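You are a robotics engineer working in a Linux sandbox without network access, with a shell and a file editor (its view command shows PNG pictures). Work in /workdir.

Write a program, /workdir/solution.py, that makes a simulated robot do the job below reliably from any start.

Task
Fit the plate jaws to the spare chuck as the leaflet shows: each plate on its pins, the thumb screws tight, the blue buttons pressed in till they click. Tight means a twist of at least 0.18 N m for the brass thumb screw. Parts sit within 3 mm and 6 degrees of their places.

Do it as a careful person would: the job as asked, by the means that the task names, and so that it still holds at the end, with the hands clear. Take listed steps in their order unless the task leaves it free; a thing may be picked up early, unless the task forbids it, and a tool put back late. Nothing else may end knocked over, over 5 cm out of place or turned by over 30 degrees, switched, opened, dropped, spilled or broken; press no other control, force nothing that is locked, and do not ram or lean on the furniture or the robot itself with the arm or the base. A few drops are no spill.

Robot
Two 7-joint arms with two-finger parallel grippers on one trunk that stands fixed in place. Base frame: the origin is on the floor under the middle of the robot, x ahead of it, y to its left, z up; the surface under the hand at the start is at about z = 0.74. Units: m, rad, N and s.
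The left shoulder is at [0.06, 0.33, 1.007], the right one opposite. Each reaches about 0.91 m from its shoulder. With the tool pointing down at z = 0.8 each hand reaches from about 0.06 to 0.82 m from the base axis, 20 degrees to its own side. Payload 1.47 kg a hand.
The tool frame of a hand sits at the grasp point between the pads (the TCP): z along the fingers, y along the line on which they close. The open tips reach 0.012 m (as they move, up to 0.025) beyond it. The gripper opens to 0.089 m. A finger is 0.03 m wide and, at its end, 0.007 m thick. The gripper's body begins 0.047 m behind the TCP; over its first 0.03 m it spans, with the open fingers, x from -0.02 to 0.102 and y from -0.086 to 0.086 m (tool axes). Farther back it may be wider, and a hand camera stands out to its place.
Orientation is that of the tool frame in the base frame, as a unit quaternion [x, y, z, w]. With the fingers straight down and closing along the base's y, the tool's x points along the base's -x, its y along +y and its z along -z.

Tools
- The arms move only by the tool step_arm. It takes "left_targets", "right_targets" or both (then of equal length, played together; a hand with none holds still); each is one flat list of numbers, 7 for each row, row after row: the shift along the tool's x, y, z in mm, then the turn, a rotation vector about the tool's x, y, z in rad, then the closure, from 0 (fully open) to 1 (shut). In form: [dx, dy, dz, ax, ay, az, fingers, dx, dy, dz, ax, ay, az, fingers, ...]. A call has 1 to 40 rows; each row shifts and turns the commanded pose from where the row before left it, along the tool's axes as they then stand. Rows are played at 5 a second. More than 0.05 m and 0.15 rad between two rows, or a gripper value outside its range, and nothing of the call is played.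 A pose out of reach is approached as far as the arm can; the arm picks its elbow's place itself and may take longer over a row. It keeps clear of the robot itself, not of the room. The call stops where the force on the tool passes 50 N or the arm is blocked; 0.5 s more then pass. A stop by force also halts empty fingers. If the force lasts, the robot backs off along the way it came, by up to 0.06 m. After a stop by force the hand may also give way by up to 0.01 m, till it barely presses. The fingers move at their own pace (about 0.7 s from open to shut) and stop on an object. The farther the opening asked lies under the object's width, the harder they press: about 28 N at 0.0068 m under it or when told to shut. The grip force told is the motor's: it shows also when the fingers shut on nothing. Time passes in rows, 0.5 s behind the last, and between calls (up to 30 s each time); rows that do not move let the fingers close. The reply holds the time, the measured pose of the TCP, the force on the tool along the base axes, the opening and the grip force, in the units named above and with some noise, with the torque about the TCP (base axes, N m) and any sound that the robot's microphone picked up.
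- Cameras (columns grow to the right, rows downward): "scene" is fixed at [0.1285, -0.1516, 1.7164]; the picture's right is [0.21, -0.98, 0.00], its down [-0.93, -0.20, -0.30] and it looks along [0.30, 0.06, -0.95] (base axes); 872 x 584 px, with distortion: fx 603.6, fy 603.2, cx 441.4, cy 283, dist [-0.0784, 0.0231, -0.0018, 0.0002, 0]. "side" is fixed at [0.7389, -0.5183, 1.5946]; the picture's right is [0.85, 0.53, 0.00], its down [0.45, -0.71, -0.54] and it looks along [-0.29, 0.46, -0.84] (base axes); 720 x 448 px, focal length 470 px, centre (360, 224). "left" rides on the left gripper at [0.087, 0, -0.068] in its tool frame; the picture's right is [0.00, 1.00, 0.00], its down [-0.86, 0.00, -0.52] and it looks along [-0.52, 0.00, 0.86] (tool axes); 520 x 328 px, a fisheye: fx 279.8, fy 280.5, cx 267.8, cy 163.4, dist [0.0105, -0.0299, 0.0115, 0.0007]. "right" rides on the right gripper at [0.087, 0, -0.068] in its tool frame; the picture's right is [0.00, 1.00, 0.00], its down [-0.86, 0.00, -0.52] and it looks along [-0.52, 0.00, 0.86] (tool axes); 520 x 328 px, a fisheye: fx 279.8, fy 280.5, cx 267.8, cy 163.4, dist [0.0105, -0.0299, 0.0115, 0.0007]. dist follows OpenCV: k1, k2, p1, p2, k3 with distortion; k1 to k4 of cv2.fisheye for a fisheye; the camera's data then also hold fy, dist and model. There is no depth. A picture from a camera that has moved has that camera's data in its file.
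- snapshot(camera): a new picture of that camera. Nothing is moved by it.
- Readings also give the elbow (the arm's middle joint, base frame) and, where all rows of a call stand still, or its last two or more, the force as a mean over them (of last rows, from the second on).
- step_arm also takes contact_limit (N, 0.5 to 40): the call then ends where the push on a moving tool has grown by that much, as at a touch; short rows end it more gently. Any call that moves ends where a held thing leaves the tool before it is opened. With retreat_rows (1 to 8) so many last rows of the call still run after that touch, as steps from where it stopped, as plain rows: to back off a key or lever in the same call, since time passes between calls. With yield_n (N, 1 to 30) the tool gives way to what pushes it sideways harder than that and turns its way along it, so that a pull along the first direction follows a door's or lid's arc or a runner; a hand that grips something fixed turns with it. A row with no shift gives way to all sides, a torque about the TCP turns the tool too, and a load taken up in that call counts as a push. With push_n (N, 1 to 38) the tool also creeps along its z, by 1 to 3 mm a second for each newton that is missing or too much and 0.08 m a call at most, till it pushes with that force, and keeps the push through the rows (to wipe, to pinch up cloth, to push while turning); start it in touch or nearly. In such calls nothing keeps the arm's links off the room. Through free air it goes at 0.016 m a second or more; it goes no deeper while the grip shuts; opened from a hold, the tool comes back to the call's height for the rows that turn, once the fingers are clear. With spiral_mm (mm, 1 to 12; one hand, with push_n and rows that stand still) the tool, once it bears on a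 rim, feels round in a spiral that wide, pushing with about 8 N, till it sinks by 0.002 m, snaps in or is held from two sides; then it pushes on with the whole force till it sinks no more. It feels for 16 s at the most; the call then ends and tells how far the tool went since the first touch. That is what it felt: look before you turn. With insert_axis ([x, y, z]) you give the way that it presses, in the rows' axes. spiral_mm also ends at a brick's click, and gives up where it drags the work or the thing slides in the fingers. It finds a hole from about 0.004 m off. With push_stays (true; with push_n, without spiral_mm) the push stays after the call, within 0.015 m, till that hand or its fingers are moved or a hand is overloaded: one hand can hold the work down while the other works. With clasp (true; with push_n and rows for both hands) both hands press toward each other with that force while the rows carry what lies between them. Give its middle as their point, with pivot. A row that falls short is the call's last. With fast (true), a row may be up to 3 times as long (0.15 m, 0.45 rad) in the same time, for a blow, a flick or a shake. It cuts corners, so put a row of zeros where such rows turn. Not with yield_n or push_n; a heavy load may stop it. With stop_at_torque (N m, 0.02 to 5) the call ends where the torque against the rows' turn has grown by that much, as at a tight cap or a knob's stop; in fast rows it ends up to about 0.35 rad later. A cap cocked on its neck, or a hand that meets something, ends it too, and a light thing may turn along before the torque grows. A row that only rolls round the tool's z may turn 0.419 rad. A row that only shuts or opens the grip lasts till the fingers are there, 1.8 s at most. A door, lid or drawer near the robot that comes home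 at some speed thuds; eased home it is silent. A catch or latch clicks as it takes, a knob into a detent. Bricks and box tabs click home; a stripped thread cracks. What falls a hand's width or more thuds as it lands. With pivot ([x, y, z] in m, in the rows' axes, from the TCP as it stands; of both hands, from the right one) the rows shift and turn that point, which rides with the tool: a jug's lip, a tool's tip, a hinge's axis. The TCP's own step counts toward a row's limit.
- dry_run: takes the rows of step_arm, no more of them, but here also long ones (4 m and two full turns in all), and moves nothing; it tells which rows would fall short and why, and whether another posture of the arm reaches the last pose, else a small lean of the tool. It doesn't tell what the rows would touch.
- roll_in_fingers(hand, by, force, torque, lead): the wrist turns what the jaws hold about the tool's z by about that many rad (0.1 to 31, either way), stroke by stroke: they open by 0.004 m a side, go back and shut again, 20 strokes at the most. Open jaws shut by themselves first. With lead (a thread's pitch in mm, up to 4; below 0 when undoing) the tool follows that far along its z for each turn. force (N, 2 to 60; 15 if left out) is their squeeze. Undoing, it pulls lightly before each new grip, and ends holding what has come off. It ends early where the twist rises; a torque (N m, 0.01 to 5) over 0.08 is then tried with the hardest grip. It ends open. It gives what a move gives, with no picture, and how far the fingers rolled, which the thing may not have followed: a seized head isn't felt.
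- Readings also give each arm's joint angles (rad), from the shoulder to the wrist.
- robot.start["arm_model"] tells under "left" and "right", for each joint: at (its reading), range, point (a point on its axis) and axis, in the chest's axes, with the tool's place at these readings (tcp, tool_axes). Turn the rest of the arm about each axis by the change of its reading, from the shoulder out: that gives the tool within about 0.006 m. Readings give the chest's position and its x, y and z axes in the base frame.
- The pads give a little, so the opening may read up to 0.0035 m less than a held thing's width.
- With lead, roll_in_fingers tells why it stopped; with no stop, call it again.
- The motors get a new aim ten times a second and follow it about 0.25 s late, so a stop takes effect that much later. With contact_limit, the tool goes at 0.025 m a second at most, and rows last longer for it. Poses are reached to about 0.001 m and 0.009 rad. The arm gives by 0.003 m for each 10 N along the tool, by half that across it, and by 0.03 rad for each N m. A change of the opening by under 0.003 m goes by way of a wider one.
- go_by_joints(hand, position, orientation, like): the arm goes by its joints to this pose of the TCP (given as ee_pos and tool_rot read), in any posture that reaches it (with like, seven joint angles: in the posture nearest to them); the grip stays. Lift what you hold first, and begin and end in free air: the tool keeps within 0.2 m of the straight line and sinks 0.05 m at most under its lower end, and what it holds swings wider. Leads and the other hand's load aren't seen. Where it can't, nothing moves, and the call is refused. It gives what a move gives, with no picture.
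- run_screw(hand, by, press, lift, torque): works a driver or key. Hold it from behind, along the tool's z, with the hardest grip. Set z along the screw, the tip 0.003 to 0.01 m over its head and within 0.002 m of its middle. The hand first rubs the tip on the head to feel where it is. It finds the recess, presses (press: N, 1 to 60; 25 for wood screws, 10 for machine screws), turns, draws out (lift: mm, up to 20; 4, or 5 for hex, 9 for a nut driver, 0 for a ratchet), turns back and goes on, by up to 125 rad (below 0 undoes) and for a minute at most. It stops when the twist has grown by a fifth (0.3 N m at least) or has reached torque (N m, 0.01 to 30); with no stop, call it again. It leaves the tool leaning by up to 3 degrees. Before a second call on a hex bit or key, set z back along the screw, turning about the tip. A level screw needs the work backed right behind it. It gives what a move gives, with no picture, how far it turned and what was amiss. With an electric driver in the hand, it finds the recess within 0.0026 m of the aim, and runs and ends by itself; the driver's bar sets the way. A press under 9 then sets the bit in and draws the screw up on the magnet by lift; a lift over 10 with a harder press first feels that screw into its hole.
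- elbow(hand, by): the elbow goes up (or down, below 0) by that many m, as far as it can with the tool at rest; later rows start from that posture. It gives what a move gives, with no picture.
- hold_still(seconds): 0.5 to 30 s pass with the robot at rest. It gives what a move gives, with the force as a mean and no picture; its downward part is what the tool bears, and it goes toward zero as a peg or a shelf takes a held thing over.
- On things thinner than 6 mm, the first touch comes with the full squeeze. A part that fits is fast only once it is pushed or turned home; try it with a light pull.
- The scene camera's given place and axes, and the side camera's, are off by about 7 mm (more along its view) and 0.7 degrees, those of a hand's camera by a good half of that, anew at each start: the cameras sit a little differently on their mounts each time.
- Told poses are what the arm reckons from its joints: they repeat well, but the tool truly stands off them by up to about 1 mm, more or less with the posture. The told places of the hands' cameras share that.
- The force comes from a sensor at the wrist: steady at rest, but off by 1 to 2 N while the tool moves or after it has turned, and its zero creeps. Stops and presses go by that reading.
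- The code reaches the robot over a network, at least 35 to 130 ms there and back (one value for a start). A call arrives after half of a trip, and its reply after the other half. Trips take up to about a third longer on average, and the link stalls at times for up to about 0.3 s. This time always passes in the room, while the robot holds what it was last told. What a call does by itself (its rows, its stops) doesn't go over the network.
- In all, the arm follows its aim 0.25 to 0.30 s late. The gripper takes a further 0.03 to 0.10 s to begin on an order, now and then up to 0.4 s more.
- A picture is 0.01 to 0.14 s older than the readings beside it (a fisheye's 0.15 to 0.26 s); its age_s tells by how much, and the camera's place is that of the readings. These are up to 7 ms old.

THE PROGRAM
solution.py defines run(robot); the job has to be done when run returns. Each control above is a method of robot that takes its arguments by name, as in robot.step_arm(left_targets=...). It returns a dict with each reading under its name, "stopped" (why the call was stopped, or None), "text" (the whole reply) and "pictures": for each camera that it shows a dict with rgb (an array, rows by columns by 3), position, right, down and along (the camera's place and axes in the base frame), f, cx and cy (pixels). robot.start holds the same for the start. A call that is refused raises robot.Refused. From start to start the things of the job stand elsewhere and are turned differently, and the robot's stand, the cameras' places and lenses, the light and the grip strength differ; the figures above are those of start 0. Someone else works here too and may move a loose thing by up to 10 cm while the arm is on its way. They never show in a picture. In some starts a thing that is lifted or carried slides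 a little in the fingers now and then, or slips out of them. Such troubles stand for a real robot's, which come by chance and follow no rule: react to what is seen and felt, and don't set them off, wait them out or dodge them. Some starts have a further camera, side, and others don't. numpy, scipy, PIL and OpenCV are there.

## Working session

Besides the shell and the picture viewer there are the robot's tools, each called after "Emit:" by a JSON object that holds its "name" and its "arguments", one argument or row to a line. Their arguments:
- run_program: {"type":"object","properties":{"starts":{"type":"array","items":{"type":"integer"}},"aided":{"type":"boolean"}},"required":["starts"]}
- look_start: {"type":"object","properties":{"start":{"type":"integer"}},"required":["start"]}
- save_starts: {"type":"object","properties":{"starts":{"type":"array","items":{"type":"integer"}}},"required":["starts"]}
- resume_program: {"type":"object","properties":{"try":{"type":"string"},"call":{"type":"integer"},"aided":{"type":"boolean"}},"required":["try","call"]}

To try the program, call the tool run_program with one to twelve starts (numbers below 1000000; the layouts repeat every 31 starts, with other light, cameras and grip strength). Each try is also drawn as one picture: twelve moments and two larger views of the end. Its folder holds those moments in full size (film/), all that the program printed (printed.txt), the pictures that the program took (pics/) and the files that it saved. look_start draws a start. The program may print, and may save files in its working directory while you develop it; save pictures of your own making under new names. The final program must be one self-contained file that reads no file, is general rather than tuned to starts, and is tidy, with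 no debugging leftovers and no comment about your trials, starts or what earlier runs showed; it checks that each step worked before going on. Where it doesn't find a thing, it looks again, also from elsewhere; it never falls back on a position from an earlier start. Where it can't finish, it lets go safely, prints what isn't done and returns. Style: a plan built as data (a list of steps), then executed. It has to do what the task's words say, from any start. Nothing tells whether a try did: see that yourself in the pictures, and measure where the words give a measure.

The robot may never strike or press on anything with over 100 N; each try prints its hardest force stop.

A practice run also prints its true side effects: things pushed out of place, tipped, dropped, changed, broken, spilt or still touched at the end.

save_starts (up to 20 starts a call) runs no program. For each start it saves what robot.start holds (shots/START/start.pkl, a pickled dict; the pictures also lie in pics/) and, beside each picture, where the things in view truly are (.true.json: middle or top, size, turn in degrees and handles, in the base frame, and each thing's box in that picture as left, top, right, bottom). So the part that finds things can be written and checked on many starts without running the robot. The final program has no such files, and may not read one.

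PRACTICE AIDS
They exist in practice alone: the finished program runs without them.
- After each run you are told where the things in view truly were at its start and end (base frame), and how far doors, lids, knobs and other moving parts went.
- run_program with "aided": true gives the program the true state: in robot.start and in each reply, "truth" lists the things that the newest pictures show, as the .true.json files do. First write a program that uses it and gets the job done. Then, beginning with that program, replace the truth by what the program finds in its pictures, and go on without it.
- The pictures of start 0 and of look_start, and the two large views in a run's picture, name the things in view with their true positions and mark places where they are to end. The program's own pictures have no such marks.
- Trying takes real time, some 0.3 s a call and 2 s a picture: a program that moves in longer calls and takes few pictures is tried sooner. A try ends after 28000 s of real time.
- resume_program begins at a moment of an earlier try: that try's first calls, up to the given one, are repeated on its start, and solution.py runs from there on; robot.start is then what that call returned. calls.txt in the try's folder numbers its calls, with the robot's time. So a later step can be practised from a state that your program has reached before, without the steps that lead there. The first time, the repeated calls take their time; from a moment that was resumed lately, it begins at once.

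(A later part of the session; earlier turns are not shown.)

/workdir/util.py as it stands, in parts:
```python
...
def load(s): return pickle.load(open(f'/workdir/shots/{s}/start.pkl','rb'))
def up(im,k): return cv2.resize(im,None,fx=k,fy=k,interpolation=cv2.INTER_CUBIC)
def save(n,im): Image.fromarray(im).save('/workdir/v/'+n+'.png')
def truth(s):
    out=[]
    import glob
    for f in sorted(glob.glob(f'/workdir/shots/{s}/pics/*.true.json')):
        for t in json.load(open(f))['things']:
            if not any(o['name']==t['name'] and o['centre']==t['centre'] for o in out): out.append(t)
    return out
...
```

```bash
cd /workdir; mkdir -p src
cat > src/a_head.py <<'E'
"""Fit the plate jaws to the spare chuck: four plates, four thumb screws, eight buttons.

Lengths are in metres and angles in radians. Places are given in the board frame: its origin
is on the table under the chuck's axis, x points to the leaflet, y to the plates' side, z up.
"""
from dataclasses import dataclass, field
from itertools import combinations, product

import cv2
import numpy as np
from scipy.ndimage import map_coordinates
from scipy.optimize import least_squares
from scipy.spatial.transform import Rotation

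MM = 0.001
DEG = np.pi / 180
UP = np.array([0.0, 0.0, 1.0])


class Trouble(Exception):
    """A step did not work out; it may be tried again."""


# ---------------------------------------------------------------- poses

def turn(vector):
    """Rotation matrix of a rotation vector."""
    return cv2.Rodrigues(np.asarray(vector, float))[0]


def turn_vector(R):
    return Rotation.from_matrix(R).as_rotvec()


def pose(p=(0, 0, 0), R=np.eye(3)):
    T = np.eye(4)
    T[:3, :3], T[:3, 3] = R, p
    return T


def inverse(T):
    return pose(-T[:3, :3].T @ T[:3, 3], T[:3, :3].T)


def apply(T, points):
    return np.asarray(points) @ T[:3, :3].T + T[:3, 3]


def shifted(T, by):
    return pose(T[:3, 3] + by, T[:3, :3])


def unit(v):
    return v / (np.linalg.norm(v, axis=-1, keepdims=True) + 1e-12)


def wrap(angle):
    return (angle + np.pi) % (2 * np.pi) - np.pi


def angle_between(a, b):
    return float(np.arccos(np.clip(np.dot(a, b), -1, 1)))


def hand_turn(yaw, tilt=0.0):
    """Fingers down with the camera towards yaw; a tilt above zero raises the camera."""
    c, s = np.cos(tilt), np.sin(tilt)
    return turn(yaw * UP) @ np.array([[c, 0, s], [0, -1, 0], [s, 0, -c]])


def hand_yaw(R):
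    return np.arctan2(R[0, 1], -R[1, 1])


# ---------------------------------------------------------------- the kit's dimensions

TABLE_HEIGHT = 0.74
BOARD_TOP = 12 * MM
JAW_TOP = 71.8 * MM
JAW_RADIUS = 54 * MM
PIN_HEIGHT = 7 * MM
PLATE_THICKNESS = 10 * MM
PLATE_WIDTH = 55 * MM
PLATE_TOP = JAW_TOP + PLATE_THICKNESS
PLATE_REST_TOP = 30 * MM

# Holes as x, y, z, radius.
BUTTON_RACK = np.array([[x, y, 24.6, 3.65] for x, y in product((-99.6, -47.6, 4.4), (-239.1, -187.1, -135.1))
                        if (x, y) != (4.4, -239.1)]) * MM
SCREW_RACK = np.array([[x, y, 33.9, 3.65] for x, y in product((60.4, 118.4), (-220, -150))]) * MM
JAW_HOLES = np.array([[JAW_RADIUS * c, JAW_RADIUS * s, JAW_TOP, 3.25 * MM]
                      for c, s in ((1, 0), (0, 1), (-1, 0), (0, -1))])
FIXED_HOLES = np.vstack([BUTTON_RACK, SCREW_RACK, JAW_HOLES])

# A plate's frame: origin on its top face at the screw hole, x towards its round edge.
PLATE_HOLES = np.array([[0, 0, 0, 3.08], [0, -13, 0, 2.88], [0, 13, 0, 2.88],
                        [21, -36, 0, 3.08], [21, 36, 0, 3.08]]) * MM
PLATE_MIDDLE = 13.5 * MM


def seat_of(jaw):
    """Pose of a plate that sits on the jaw at this angle."""
    R = turn(jaw * UP)
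    return pose(R @ [JAW_RADIUS, 0, PLATE_TOP], R)


def holes_of(plate):
    return np.c_[apply(plate, PLATE_HOLES[:, :3]), PLATE_HOLES[:, 3]]


E
cat > src/b_view.py <<'E'
# ---------------------------------------------------------------- pictures

class View:
    """A picture of a hand's fisheye camera, with the poses of the camera and of the tool."""

    def __init__(self, picture, camera, tool):
        self.rgb = np.asarray(picture["rgb"])
        self.gray = self.rgb.astype(np.float32).mean(axis=2)
        self.focal = np.array([picture["f"], picture["fy"]])
        self.centre = np.array([picture["cx"], picture["cy"]])
        self.dist = np.asarray(picture["dist"], float)
        self.camera, self.tool = camera, tool
        self.gap = None
        self.cache = {}

    @property
    def eye(self):
        return self.camera[:3, 3]

    def spread(self, angle):
        t, k = np.minimum(angle * angle, 2.5), self.dist
        return 1 + t * (k[0] + t * (k[1] + t * (k[2] + t * k[3])))

    def project(self, points, camera=None):
        camera = self.camera if camera is None else camera
        q = (np.asarray(points) - camera[:3, 3]) @ camera[:3, :3]
        r = np.hypot(q[..., 0], q[..., 1]) + 1e-12
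        angle = np.arctan2(r, q[..., 2])
        return q[..., :2] * (angle * self.spread(angle) / r)[..., None] * self.focal + self.centre

    def ray(self, pixels):
        xy = (np.asarray(pixels, float) - self.centre) / self.focal
        r = np.hypot(xy[..., 0], xy[..., 1]) + 1e-12
        angle = r
        for _ in range(6):
            angle = r / self.spread(angle)
        q = np.concatenate([xy * (np.sin(angle) / r)[..., None], np.cos(angle)[..., None]], axis=-1)
        return q @ self.camera[:3, :3].T

    def hit(self, pixels, height):
        """Where the pixels' rays meet the level plane at this height."""
        ray = self.ray(pixels)
        return self.eye + ray * ((height - self.eye[2]) / np.minimum(ray[..., 2], -1e-3))[..., None]

    def inside(self, pixels, border=3):
        rows, columns = self.gray.shape
        return np.all((pixels > border) & (pixels < [columns - 1 - border, rows - 1 - border]), axis=-1)

    def shift(self, by):
        self.camera, self.tool = shifted(self.camera, by), shifted(self.tool, by)

    def dots(self):
        """Pixels of small dark round spots."""
        if "dots" not in self.cache:
            gray = cv2.GaussianBlur(self.gray, (0, 0), 0.6)
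            ground = cv2.morphologyEx(gray, cv2.MORPH_CLOSE, cv2.getStructuringElement(cv2.MORPH_ELLIPSE, (23, 23)))
            depth = (ground - gray) / (ground + 8)
            found = []
            for level in (0.5, 0.3):
                _, _, stats, centres = cv2.connectedComponentsWithStats((depth > level).astype(np.uint8))
                for (_, _, w, h, area), centre in zip(stats[1:], centres[1:]):
                    if (4 <= area <= 400 and max(w, h) <= 2.6 * min(w, h) and area >= 0.55 * w * h
                            and all(np.hypot(*(centre - other)) > 3 for other in found)):
                        found.append(centre)
            self.cache["dots"] = np.array(found).reshape(-1, 2)
        return self.cache["dots"]

    def rim(self, centre, radius, R=np.eye(3), reach=1.6 * MM):
        """Pixel of the middle of a hole's rim near this place, or None if no clean rim shows."""
        angles = np.linspace(0, 2 * np.pi, 24, endpoint=False)
        ring = np.c_[np.cos(angles), np.sin(angles)]
        terms = np.c_[ring, np.ones(len(ring))]
        radii = radius + np.linspace(-reach, reach, 33)
        for _ in range(3):
            pixels = self.project(centre + (ring @ R[:, :2].T)[:, None] * radii[:, None])
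            if not self.inside(pixels, 1).all():
                return None
            gray = sample(self.gray, pixels)
            slope = cv2.GaussianBlur(np.gradient(gray, axis=1), (0, 0), 1.5, sigmaY=0.01)
            near = np.abs(np.arange(len(radii)) - slope.argmax(axis=1)[:, None]) < 9
            weight = np.clip(slope - 0.5 * slope.max(axis=1, keepdims=True), 0, None) * near
            edge = (weight * radii).sum(axis=1) / (weight.sum(axis=1) + 1e-9)
            trust = np.ones(len(ring))
            for _ in range(4):
                circle = np.linalg.lstsq(terms * trust[:, None], edge * trust, rcond=None)[0]
                miss = terms @ circle - edge
                trust = 1 / np.sqrt(1 + (miss / (0.15 * MM)) ** 2)
            centre = centre + R[:, :2] @ circle[:2]
        pixel_size = np.linalg.norm(centre - self.eye) / self.focal[0]
        clean = (np.quantile(np.abs(miss), 0.7) < 0.12 * MM + 0.2 * pixel_size
                 and abs(circle[2] - radius) < 0.4 * MM + 0.3 * pixel_size
                 and np.median(gray[:, 2] / (gray[:, -1] + 1)) < 0.85)
        return self.project(centre) if clean else None

    def match(self, holes, within, R=np.eye(3)):
        """The holes that show within this distance of their places, and their pixels."""
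        kept, pixels = [], []
        for index, hole in enumerate(holes):
            centre, sight = hole[:3], hole[:3] - self.eye
            if -np.dot(unit(sight), R[:, 2]) < 0.45 or not self.inside(self.project(centre)):
                continue
            starts = [centre]
            if len(self.dots()):
                rays = self.ray(self.dots())
                places = self.eye + rays * (sight @ R[:, 2] / np.minimum(rays @ R[:, 2], -1e-3))[:, None]
                nearest = places[np.linalg.norm(places - centre, axis=1).argmin()]
                if np.linalg.norm(nearest - centre) < within:
                    starts.insert(0, nearest)
            for start in starts:
                pixel = self.rim(start, hole[3], R)
                if pixel is not None and np.linalg.norm(np.cross(self.ray(pixel), sight)) < within:
                    kept.append(index)
                    pixels.append(pixel)
                    break
        return np.array(kept, int), np.array(pixels).reshape(-1, 2)


def sample(image, pixels):
    return map_coordinates(image, [pixels[..., 1], pixels[..., 0]], order=1, mode="nearest")


def nudge(x):
    """The small pose change given by a shift in mm and a rotation vector in mrad."""
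    return pose(x[:3] * MM, turn(x[3:6] * 0.001))


def find_board(view):
    """Match the fixed holes to a picture's dots: the number that agree and the board's pose."""
    best = (0, None)
    if len(view.dots()) < 6:
        return best
    levels, level = np.unique(FIXED_HOLES[:, 2], return_inverse=True)
    seen = np.array([view.hit(view.dots(), z)[:, :2] for z in levels])[level]
    for yaw in sorted(np.arange(-40, 41, 2) * DEG, key=abs):
        votes = seen - (FIXED_HOLES[:, :3] @ turn(yaw * UP).T)[:, None, :2]
        tries = votes[:len(BUTTON_RACK) + len(SCREW_RACK)].reshape(-1, 2)
        tries = tries[np.abs(tries).max(axis=1) < 1.0]
        misses = np.linalg.norm(votes - tries[:, None, None], axis=3).min(axis=2)
        scores = np.clip(1.3 - misses / (8 * MM), 0, 1).sum(axis=1)
        if len(tries) and scores.max() > best[0] + 0.05:
            best = (scores.max(), pose([*tries[scores.argmax()], 0], turn(yaw * UP)))
    return best


E
cat > src/c_arm.py <<'E'
# ---------------------------------------------------------------- the arms

FULL_GAP = 88.8 * MM


def tip_reach(gap):
    """How far the finger tips reach beyond the TCP at this opening."""
    return np.sqrt((55 * MM) ** 2 - (gap / 2 - 8.9 * MM) ** 2) - 30.4 * MM


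class Chain:
    """The kinematics of one arm, in the base frame."""

    def __init__(self, start, side):
        model, chest = start["arm_model"][side], np.array(start["chest position"])
        self.at, self.limits = np.array(model["at"]), np.array(model["range"])
        self.points, self.axes = np.array(model["point"]) + chest, unit(np.array(model["axis"]))
        self.tool = pose(model["tcp"] + chest, Rotation.from_matrix(np.transpose(model["tool_axes"])).as_matrix())
        self.sense = self.axes[0, 2]

    def forward(self, q):
        T, points, axes = np.eye(4), [], []
        for point, axis, angle in zip(self.points, self.axes, q - self.at):
            points.append(apply(T, point))
            axes.append(T[:3, :3] @ axis)
            R = turn(axis * angle)
            T = T @ pose(point - R @ point, R)
        return T @ self.tool, np.array(points), np.array(axes)

    def bearing(self, p):
        return np.arctan2(p[1] - self.points[0, 1], p[0] - self.points[0, 0])

    def posture(self, T):
        """Joint angles for this pose with the elbow up, or None if they come near a limit."""
        bearing = self.bearing(T[:3, 3])
        q = np.array([self.sense * bearing, 0.2, 0, 1.9, 0, 1.1, self.sense * wrap(bearing - hand_yaw(T[:3, :3]))])
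        free = [0, 1, 3, 4, 5, 6]
        for _ in range(40):
            now, points, axes = self.forward(q)
            miss = np.r_[T[:3, 3] - now[:3, 3], 0.3 * turn_vector(T[:3, :3] @ now[:3, :3].T)]
            if np.linalg.norm(miss) < 0.5 * MM:
                easy = 0.65 < q[3] < 2.95 and abs(q[4]) < 1.7 and 0.25 < q[5] < 2.6 and abs(q[6]) < 2.7
                return q if easy and abs(q[1]) < 1.8 else None
            J = np.vstack([np.cross(axes, now[:3, 3] - points).T, 0.3 * axes.T])[:, free]
            step = np.linalg.solve(J.T @ J + 1e-4 * np.eye(6), J.T @ miss)
            q[free] += step * min(1, 0.4 / np.abs(step).max())
        return None


class Arm:
    """One arm with its hand and camera; takes and gives poses in the board frame."""

    def __init__(self, robot, side):
        self.robot, self.side = robot, side
        self.chain = Chain(robot.start, side)
        self.board = pose([0, 0, TABLE_HEIGHT])
        self.closure = 0.0
        self.reply = robot.start
        self.aim = self.measured()
        picture = robot.start["pictures"][side]
        self.told_mount = inverse(self.chain.tool) @ pose(picture["position"], camera_axes(picture))
        self.mount = self.told_mount

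    def reading(self, name):
        return np.array(self.reply[f"{self.side}_{name}"])

    def measured(self):
        return pose(self.reading("ee_pos"), Rotation.from_quat(self.reading("tool_rot")).as_matrix())

    @property
    def pose(self):
        return inverse(self.board) @ self.measured()

    @property
    def gap(self):
        return float(self.reading("finger_gap"))

    @property
    def force(self):
        return self.board[:3, :3].T @ self.reading("ft_force")

    def heard(self, sound):
        return sound in str(self.reply.get("heard", ""))

    def reaches(self, T):
        return self.chain.posture(self.board @ T) is not None

    def take(self, reply, as_aimed=False):
        """Note a reply; the aim is kept only while the tool follows it."""
        self.reply = reply
        off = inverse(self.aim) @ self.measured()
        if (not as_aimed or reply["stopped"] or np.linalg.norm(off[:3, 3]) > 2.5 * MM
                or np.linalg.norm(turn_vector(off[:3, :3])) > 1 * DEG):
            self.aim = self.measured()
        return reply

    def play(self, aims, rest=1, **options):
        """Send the tool through these base frame poses, one row each."""
        aims = list(aims) + [aims[-1] if len(aims) else self.aim] * rest
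        for first in range(0, len(aims), 40):
            rows = []
            for aim in aims[first:first + 40]:
                step = inverse(self.aim) @ aim
                rows += [*step[:3, 3] / MM, *turn_vector(step[:3, :3]), self.closure]
                self.aim = aim
            reply = self.robot.step_arm(**{f"{self.side}_targets": [float(x) for x in rows]}, **options)
            if self.take(reply, as_aimed="push_n" not in options)["stopped"]:
                break
        return self.reply

    def way(self, start, goal, stride):
        """Poses along a straight line; the hand turns the way round that its last joint allows."""
        ends = []
        for T in (start, goal):
            bearing, yaw = self.chain.bearing(T[:3, 3]), hand_yaw(T[:3, :3])
            ends.append((bearing - wrap(bearing - yaw), turn(-yaw * UP) @ T[:3, :3]))
        (yaw0, lean0), (yaw1, lean1) = ends
        lean, shift = turn_vector(lean0.T @ lean1), goal[:3, 3] - start[:3, 3]
        count = max(np.linalg.norm(shift) / stride, np.hypot(yaw1 - yaw0, np.linalg.norm(lean)) / 0.13, 1)
        return [pose(start[:3, 3] + s * shift, turn((yaw0 + s * (yaw1 - yaw0)) * UP) @ lean0 @ turn(s * lean))
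                for s in np.linspace(0, 1, int(np.ceil(count)) + 1)[1:]]

    def move(self, *goals, stride=40 * MM, rest=1, **options):
        aims = [self.aim]
        for goal in goals:
            aims += self.way(aims[-1], self.board @ goal, stride)
        return self.play(aims[1:], rest, **options)

    def swing(self, goal):
        """Go to a pose in free air by the joints, which also puts the elbow back up."""
        T = self.board @ goal
        q = self.chain.posture(T)
        if q is None:
            raise Trouble(f"the {self.side} arm cannot reach a pose")
        self.take(self.robot.go_by_joints(hand=self.side, position=T[:3, 3].tolist(), like=q.tolist(),
                                          orientation=Rotation.from_matrix(T[:3, :3]).as_quat().tolist()))

    def settle(self, goal, within=0.25 * MM, tries=6):
        """Work the tool sideways onto a place against the friction in the joints."""
        for _ in range(tries):
            miss = (self.board @ goal)[:3, 3] - self.measured()[:3, 3]
            if np.linalg.norm(miss[:2]) < within and abs(miss[2]) < 1 * MM:
                break
            if self.play([shifted(self.aim, 0.6 * miss * [1, 1, abs(miss[2]) > 0.7 * MM])], rest=0)["stopped"]:
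                break

    def set_gap(self, gap, now=True):
        self.closure = float(np.clip(1 - gap / FULL_GAP, 0, 1))
        if now:
            self.play([])

    def view_of(self, picture):
        axes = camera_axes(picture) @ self.told_mount[:3, :3].T
        tool = inverse(self.board) @ pose(self.reading("ee_pos"), axes)
        view = View(picture, tool @ self.mount, tool)
        view.gap = self.gap
        return view

    def look(self):
        return self.view_of(self.robot.snapshot(camera=self.side)["pictures"][self.side])

    def looking_at(self, target, yaw, tilt, distance):
        """Tool pose that puts the target in the middle of the picture."""
        R = hand_turn(yaw, tilt)
        return pose(target - R @ apply(self.told_mount, [0, 0, distance]), R)

    def calibrate(self, views):
        """Fit the camera's seat on the hand and the board's pose to the holes in several views."""
        for view in views:
            score, found = find_board(view)
            if score >= 5 and np.linalg.norm(found[:3, 3]) < 0.04:
                view.camera = inverse(found) @ view.camera
        for within in (6 * MM, 3 * MM, 1.5 * MM):
            matches = [view.match(FIXED_HOLES, within) for view in views]
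            if sum(len(kept) >= 3 for kept, _ in matches) < 4:
                raise Trouble(f"the {self.side} camera shows too few holes")

            def tools(x):
                return [shifted(inverse(nudge(x[6:12])) @ view.tool, own * MM)
                        for view, own in zip(views, x[12:].reshape(-1, 3))]

            def misses(x):
                mount = self.mount @ nudge(x[:6])
                return np.concatenate([(view.project(FIXED_HOLES[kept, :3], tool @ mount) - pixels).ravel()
                                       for view, tool, (kept, pixels) in zip(views, tools(x), matches)]
                                      + [x[:6] * 0.01, x[9:11] * 0.2, x[12:] * 0.4])

            x = least_squares(misses, np.zeros(12 + 3 * len(views)), loss="soft_l1", f_scale=0.3).x
            self.mount, self.board = self.mount @ nudge(x[:6]), self.board @ nudge(x[6:12])
            for view, tool in zip(views, tools(x)):
                view.tool, view.camera = inverse(nudge(x[6:12])) @ view.tool, tool @ self.mount
        for view in views:
            view.tool = view.camera @ inverse(self.mount)


def camera_axes(picture):
    return Rotation.from_matrix(np.transpose([picture["right"], picture["down"], picture["along"]])).as_matrix()


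E
cat > build.sh <<'E'
#!/bin/bash
cd /workdir; cat src/*.py "$@" > solution.py; cat src/*.py > dev/lib.py
E
chmod +x build.sh; ./build.sh; cat > /tmp/f.py <<'E'
import sys; sys.path[:0]=['dev','.']
from util import *; from lib import *
import time
class R: pass
for s in range(31):
    r=R(); r.start=load(s); T=truth(s); c=np.array([t['centre'] for t in T if 'plate' in t['name']]).mean(0)[:2]-[0.0117,0.1912]
    out=[]
    for h in ('left','right'):
        a=Arm(r,h); t=time.time(); v=a.view_of(r.start['pictures'][h]); sc,B=find_board(v)
        out.append('%s %d %.1f %s %.0f'%(h[0],len(v.dots()),sc,np.round((B[:2,3]-c)*1000),np.degrees(turn_vector(B[:3,:3])[2])))
    print(s,out,'%.1f'%(time.time()-t))
E
python3 /tmp/f.py
```

```text
0 ['l 126 14.9 [-6.  6.] 0', 'r 100 15.8 [-3.  9.] 0'] 2.6
1 ['l 128 14.5 [2. 6.] 0', 'r 92 15.4 [-0.  3.] 0'] 2.0
2 ['l 142 11.5 [-10.  11.] 0', 'r 139 16.0 [-10.  -2.] 0'] 4.2
3 ['l 126 10.0 [ 0. -4.] 0', 'r 150 16.0 [ 4. -1.] 0'] 5.1
4 ['l 122 13.0 [3. 4.] 0', 'r 103 16.0 [-2.  2.] 0'] 2.5
5 ['l 104 6.0 [ 1. -1.] 0', 'r 118 16.0 [-1.  4.] 0'] 3.3
6 ['l 158 16.0 [-5. -5.] 0', 'r 121 12.8 [-0.  2.] 0'] 3.3
7 ['l 109 12.0 [0. 3.] 0', 'r 113 16.0 [-4. -4.] 0'] 3.1
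8 ['l 129 15.0 [ 1. -3.] 0', 'r 132 11.9 [-4.  3.] 0'] 3.8
9 ['l 129 11.0 [ 5. -1.] 0', 'r 119 12.7 [ 4. -5.] 0'] 3.3
10 ['l 136 16.0 [ 7. -2.] 0', 'r 92 15.0 [-4. -5.] 0'] 1.8
11 ['l 117 12.1 [6. 8.] 0', 'r 126 13.0 [-2.  2.] 0'] 3.7
12 ['l 135 12.8 [-4.  2.] 0', 'r 119 16.0 [ 0. -3.] 0'] 3.4
13 ['l 125 13.2 [-6. -8.] 0', 'r 100 12.0 [-4. -0.] 0'] 2.4
14 ['l 82 4.1 [312. 148.] -28', 'r 97 13.6 [8. 5.] 0'] 2.1
15 ['l 164 16.0 [1. 2.] 0', 'r 117 12.0 [2. 1.] 0'] 3.3
16 ['l 94 6.0 [-6.  4.] 0', 'r 102 16.0 [ 0. -5.] 0'] 2.3
17 ['l 118 15.0 [-4. -5.] 0', 'r 128 12.3 [-1. -6.] 0'] 3.7
18 ['l 121 16.0 [-1. -3.] 0', 'r 119 14.5 [ 5. -3.] 0'] 3.5
19 ['l 134 15.0 [-10.   0.] 0', 'r 110 14.7 [ 1. -3.] 0'] 2.9
20 ['l 113 11.4 [ -4. -10.] 0', 'r 116 12.8 [-9. -1.] 0'] 3.1
21 ['l 142 13.0 [1. 3.] 0', 'r 109 16.0 [-3.  2.] 0'] 3.0
22 ['l 130 14.0 [4. 0.] 0', 'r 141 13.9 [-2. -0.] 0'] 4.2
23 ['l 133 14.9 [-2.  3.] 0', 'r 123 12.0 [ 1. -6.] 0'] 3.6
24 ['l 129 15.9 [-3.  4.] 0', 'r 99 15.8 [-3. -4.] 0'] 2.1
25 ['l 118 13.0 [5. 4.] 0', 'r 121 16.0 [-3.  1.] 0'] 3.6
26 ['l 97 11.7 [-3.  0.] 0', 'r 85 13.6 [-2.  4.] 0'] 1.4
27 ['l 122 10.8 [-2.  5.] 0', 'r 80 12.8 [-2.  2.] 0'] 1.3
28 ['l 115 14.0 [-4. -8.] 0', 'r 94 15.7 [-3. -4.] 0'] 2.1
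29 ['l 95 6.0 [-5.  3.] 0', 'r 141 15.8 [-1. -5.] 0'] 4.3
30 ['l 133 15.0 [-4.  4.] 0', 'r 96 16.0 [-1.  1.] 0'] 2.3
```

```bash
cd /workdir && ls && cat build.sh && cat src/a_head.py
```

```text
build.sh
dev
pics
runs
shots
solution.py
src
start0
util.py
v
#!/bin/bash
cd /workdir; cat src/*.py "$@" > solution.py; cat src/*.py > dev/lib.py
"""Fit the plate jaws to the spare chuck: four plates, four thumb screws, eight buttons.

Lengths are in metres and angles in radians. Places are given in the board frame: its origin
is on the table under the chuck's axis, x points to the leaflet, y to the plates' side, z up.
"""
from dataclasses import dataclass, field
from itertools import combinations, product

import cv2
import numpy as np
from scipy.ndimage import map_coordinates
from scipy.optimize import least_squares
from scipy.spatial.transform import Rotation

MM = 0.001
DEG = np.pi / 180
UP = np.array([0.0, 0.0, 1.0])


class Trouble(Exception):
    """A step did not work out; it may be tried again."""


# ---------------------------------------------------------------- poses

def turn(vector):
    """Rotation matrix of a rotation vector."""
    return cv2.Rodrigues(np.asarray(vector, float))[0]


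def turn_vector(R):
    return Rotation.from_matrix(R).as_rotvec()


def pose(p=(0, 0, 0), R=np.eye(3)):
    T = np.eye(4)
    T[:3, :3], T[:3, 3] = R, p
    return T


def inverse(T):
    return pose(-T[:3, :3].T @ T[:3, 3], T[:3, :3].T)


def apply(T, points):
    return np.asarray(points) @ T[:3, :3].T + T[:3, 3]


def shifted(T, by):
    return pose(T[:3, 3] + by, T[:3, :3])


def unit(v):
    return v / (np.linalg.norm(v, axis=-1, keepdims=True) + 1e-12)


def wrap(angle):
    return (angle + np.pi) % (2 * np.pi) - np.pi


def angle_between(a, b):
    return float(np.arccos(np.clip(np.dot(a, b), -1, 1)))


def hand_turn(yaw, tilt=0.0):
    """Fingers down with the camera towards yaw; a tilt above zero raises the camera."""
    c, s = np.cos(tilt), np.sin(tilt)
    return turn(yaw * UP) @ np.array([[c, 0, s], [0, -1, 0], [s, 0, -c]])


def hand_yaw(R):
    return np.arctan2(R[0, 1], -R[1, 1])


# ---------------------------------------------------------------- the kit's dimensions

TABLE_HEIGHT = 0.74
BOARD_TOP = 12 * MM
JAW_TOP = 71.8 * MM
JAW_RADIUS = 54 * MM
PIN_HEIGHT = 7 * MM
PLATE_THICKNESS = 10 * MM
PLATE_WIDTH = 55 * MM
PLATE_TOP = JAW_TOP + PLATE_THICKNESS
PLATE_REST_TOP = 30 * MM

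# Holes as x, y, z, radius.
BUTTON_RACK = np.array([[x, y, 24.6, 3.65] for x, y in product((-99.6, -47.6, 4.4), (-239.1, -187.1, -135.1))
                        if (x, y) != (4.4, -239.1)]) * MM
SCREW_RACK = np.array([[x, y, 33.9, 3.65] for x, y in product((60.4, 118.4), (-220, -150))]) * MM
JAW_HOLES = np.array([[JAW_RADIUS * c, JAW_RADIUS * s, JAW_TOP, 3.25 * MM]
                      for c, s in ((1, 0), (0, 1), (-1, 0), (0, -1))])
FIXED_HOLES = np.vstack([BUTTON_RACK, SCREW_RACK, JAW_HOLES])

# A plate's frame: origin on its top face at the screw hole, x towards its round edge.
PLATE_HOLES = np.array([[0, 0, 0, 3.08], [0, -13, 0, 2.88], [0, 13, 0, 2.88],
                        [21, -36, 0, 3.08], [21, 36, 0, 3.08]]) * MM
PLATE_MIDDLE = 13.5 * MM


def seat_of(jaw):
    """Pose of a plate that sits on the jaw at this angle."""
    R = turn(jaw * UP)
    return pose(R @ [JAW_RADIUS, 0, PLATE_TOP], R)


def holes_of(plate):
    return np.c_[apply(plate, PLATE_HOLES[:, :3]), PLATE_HOLES[:, 3]]
```

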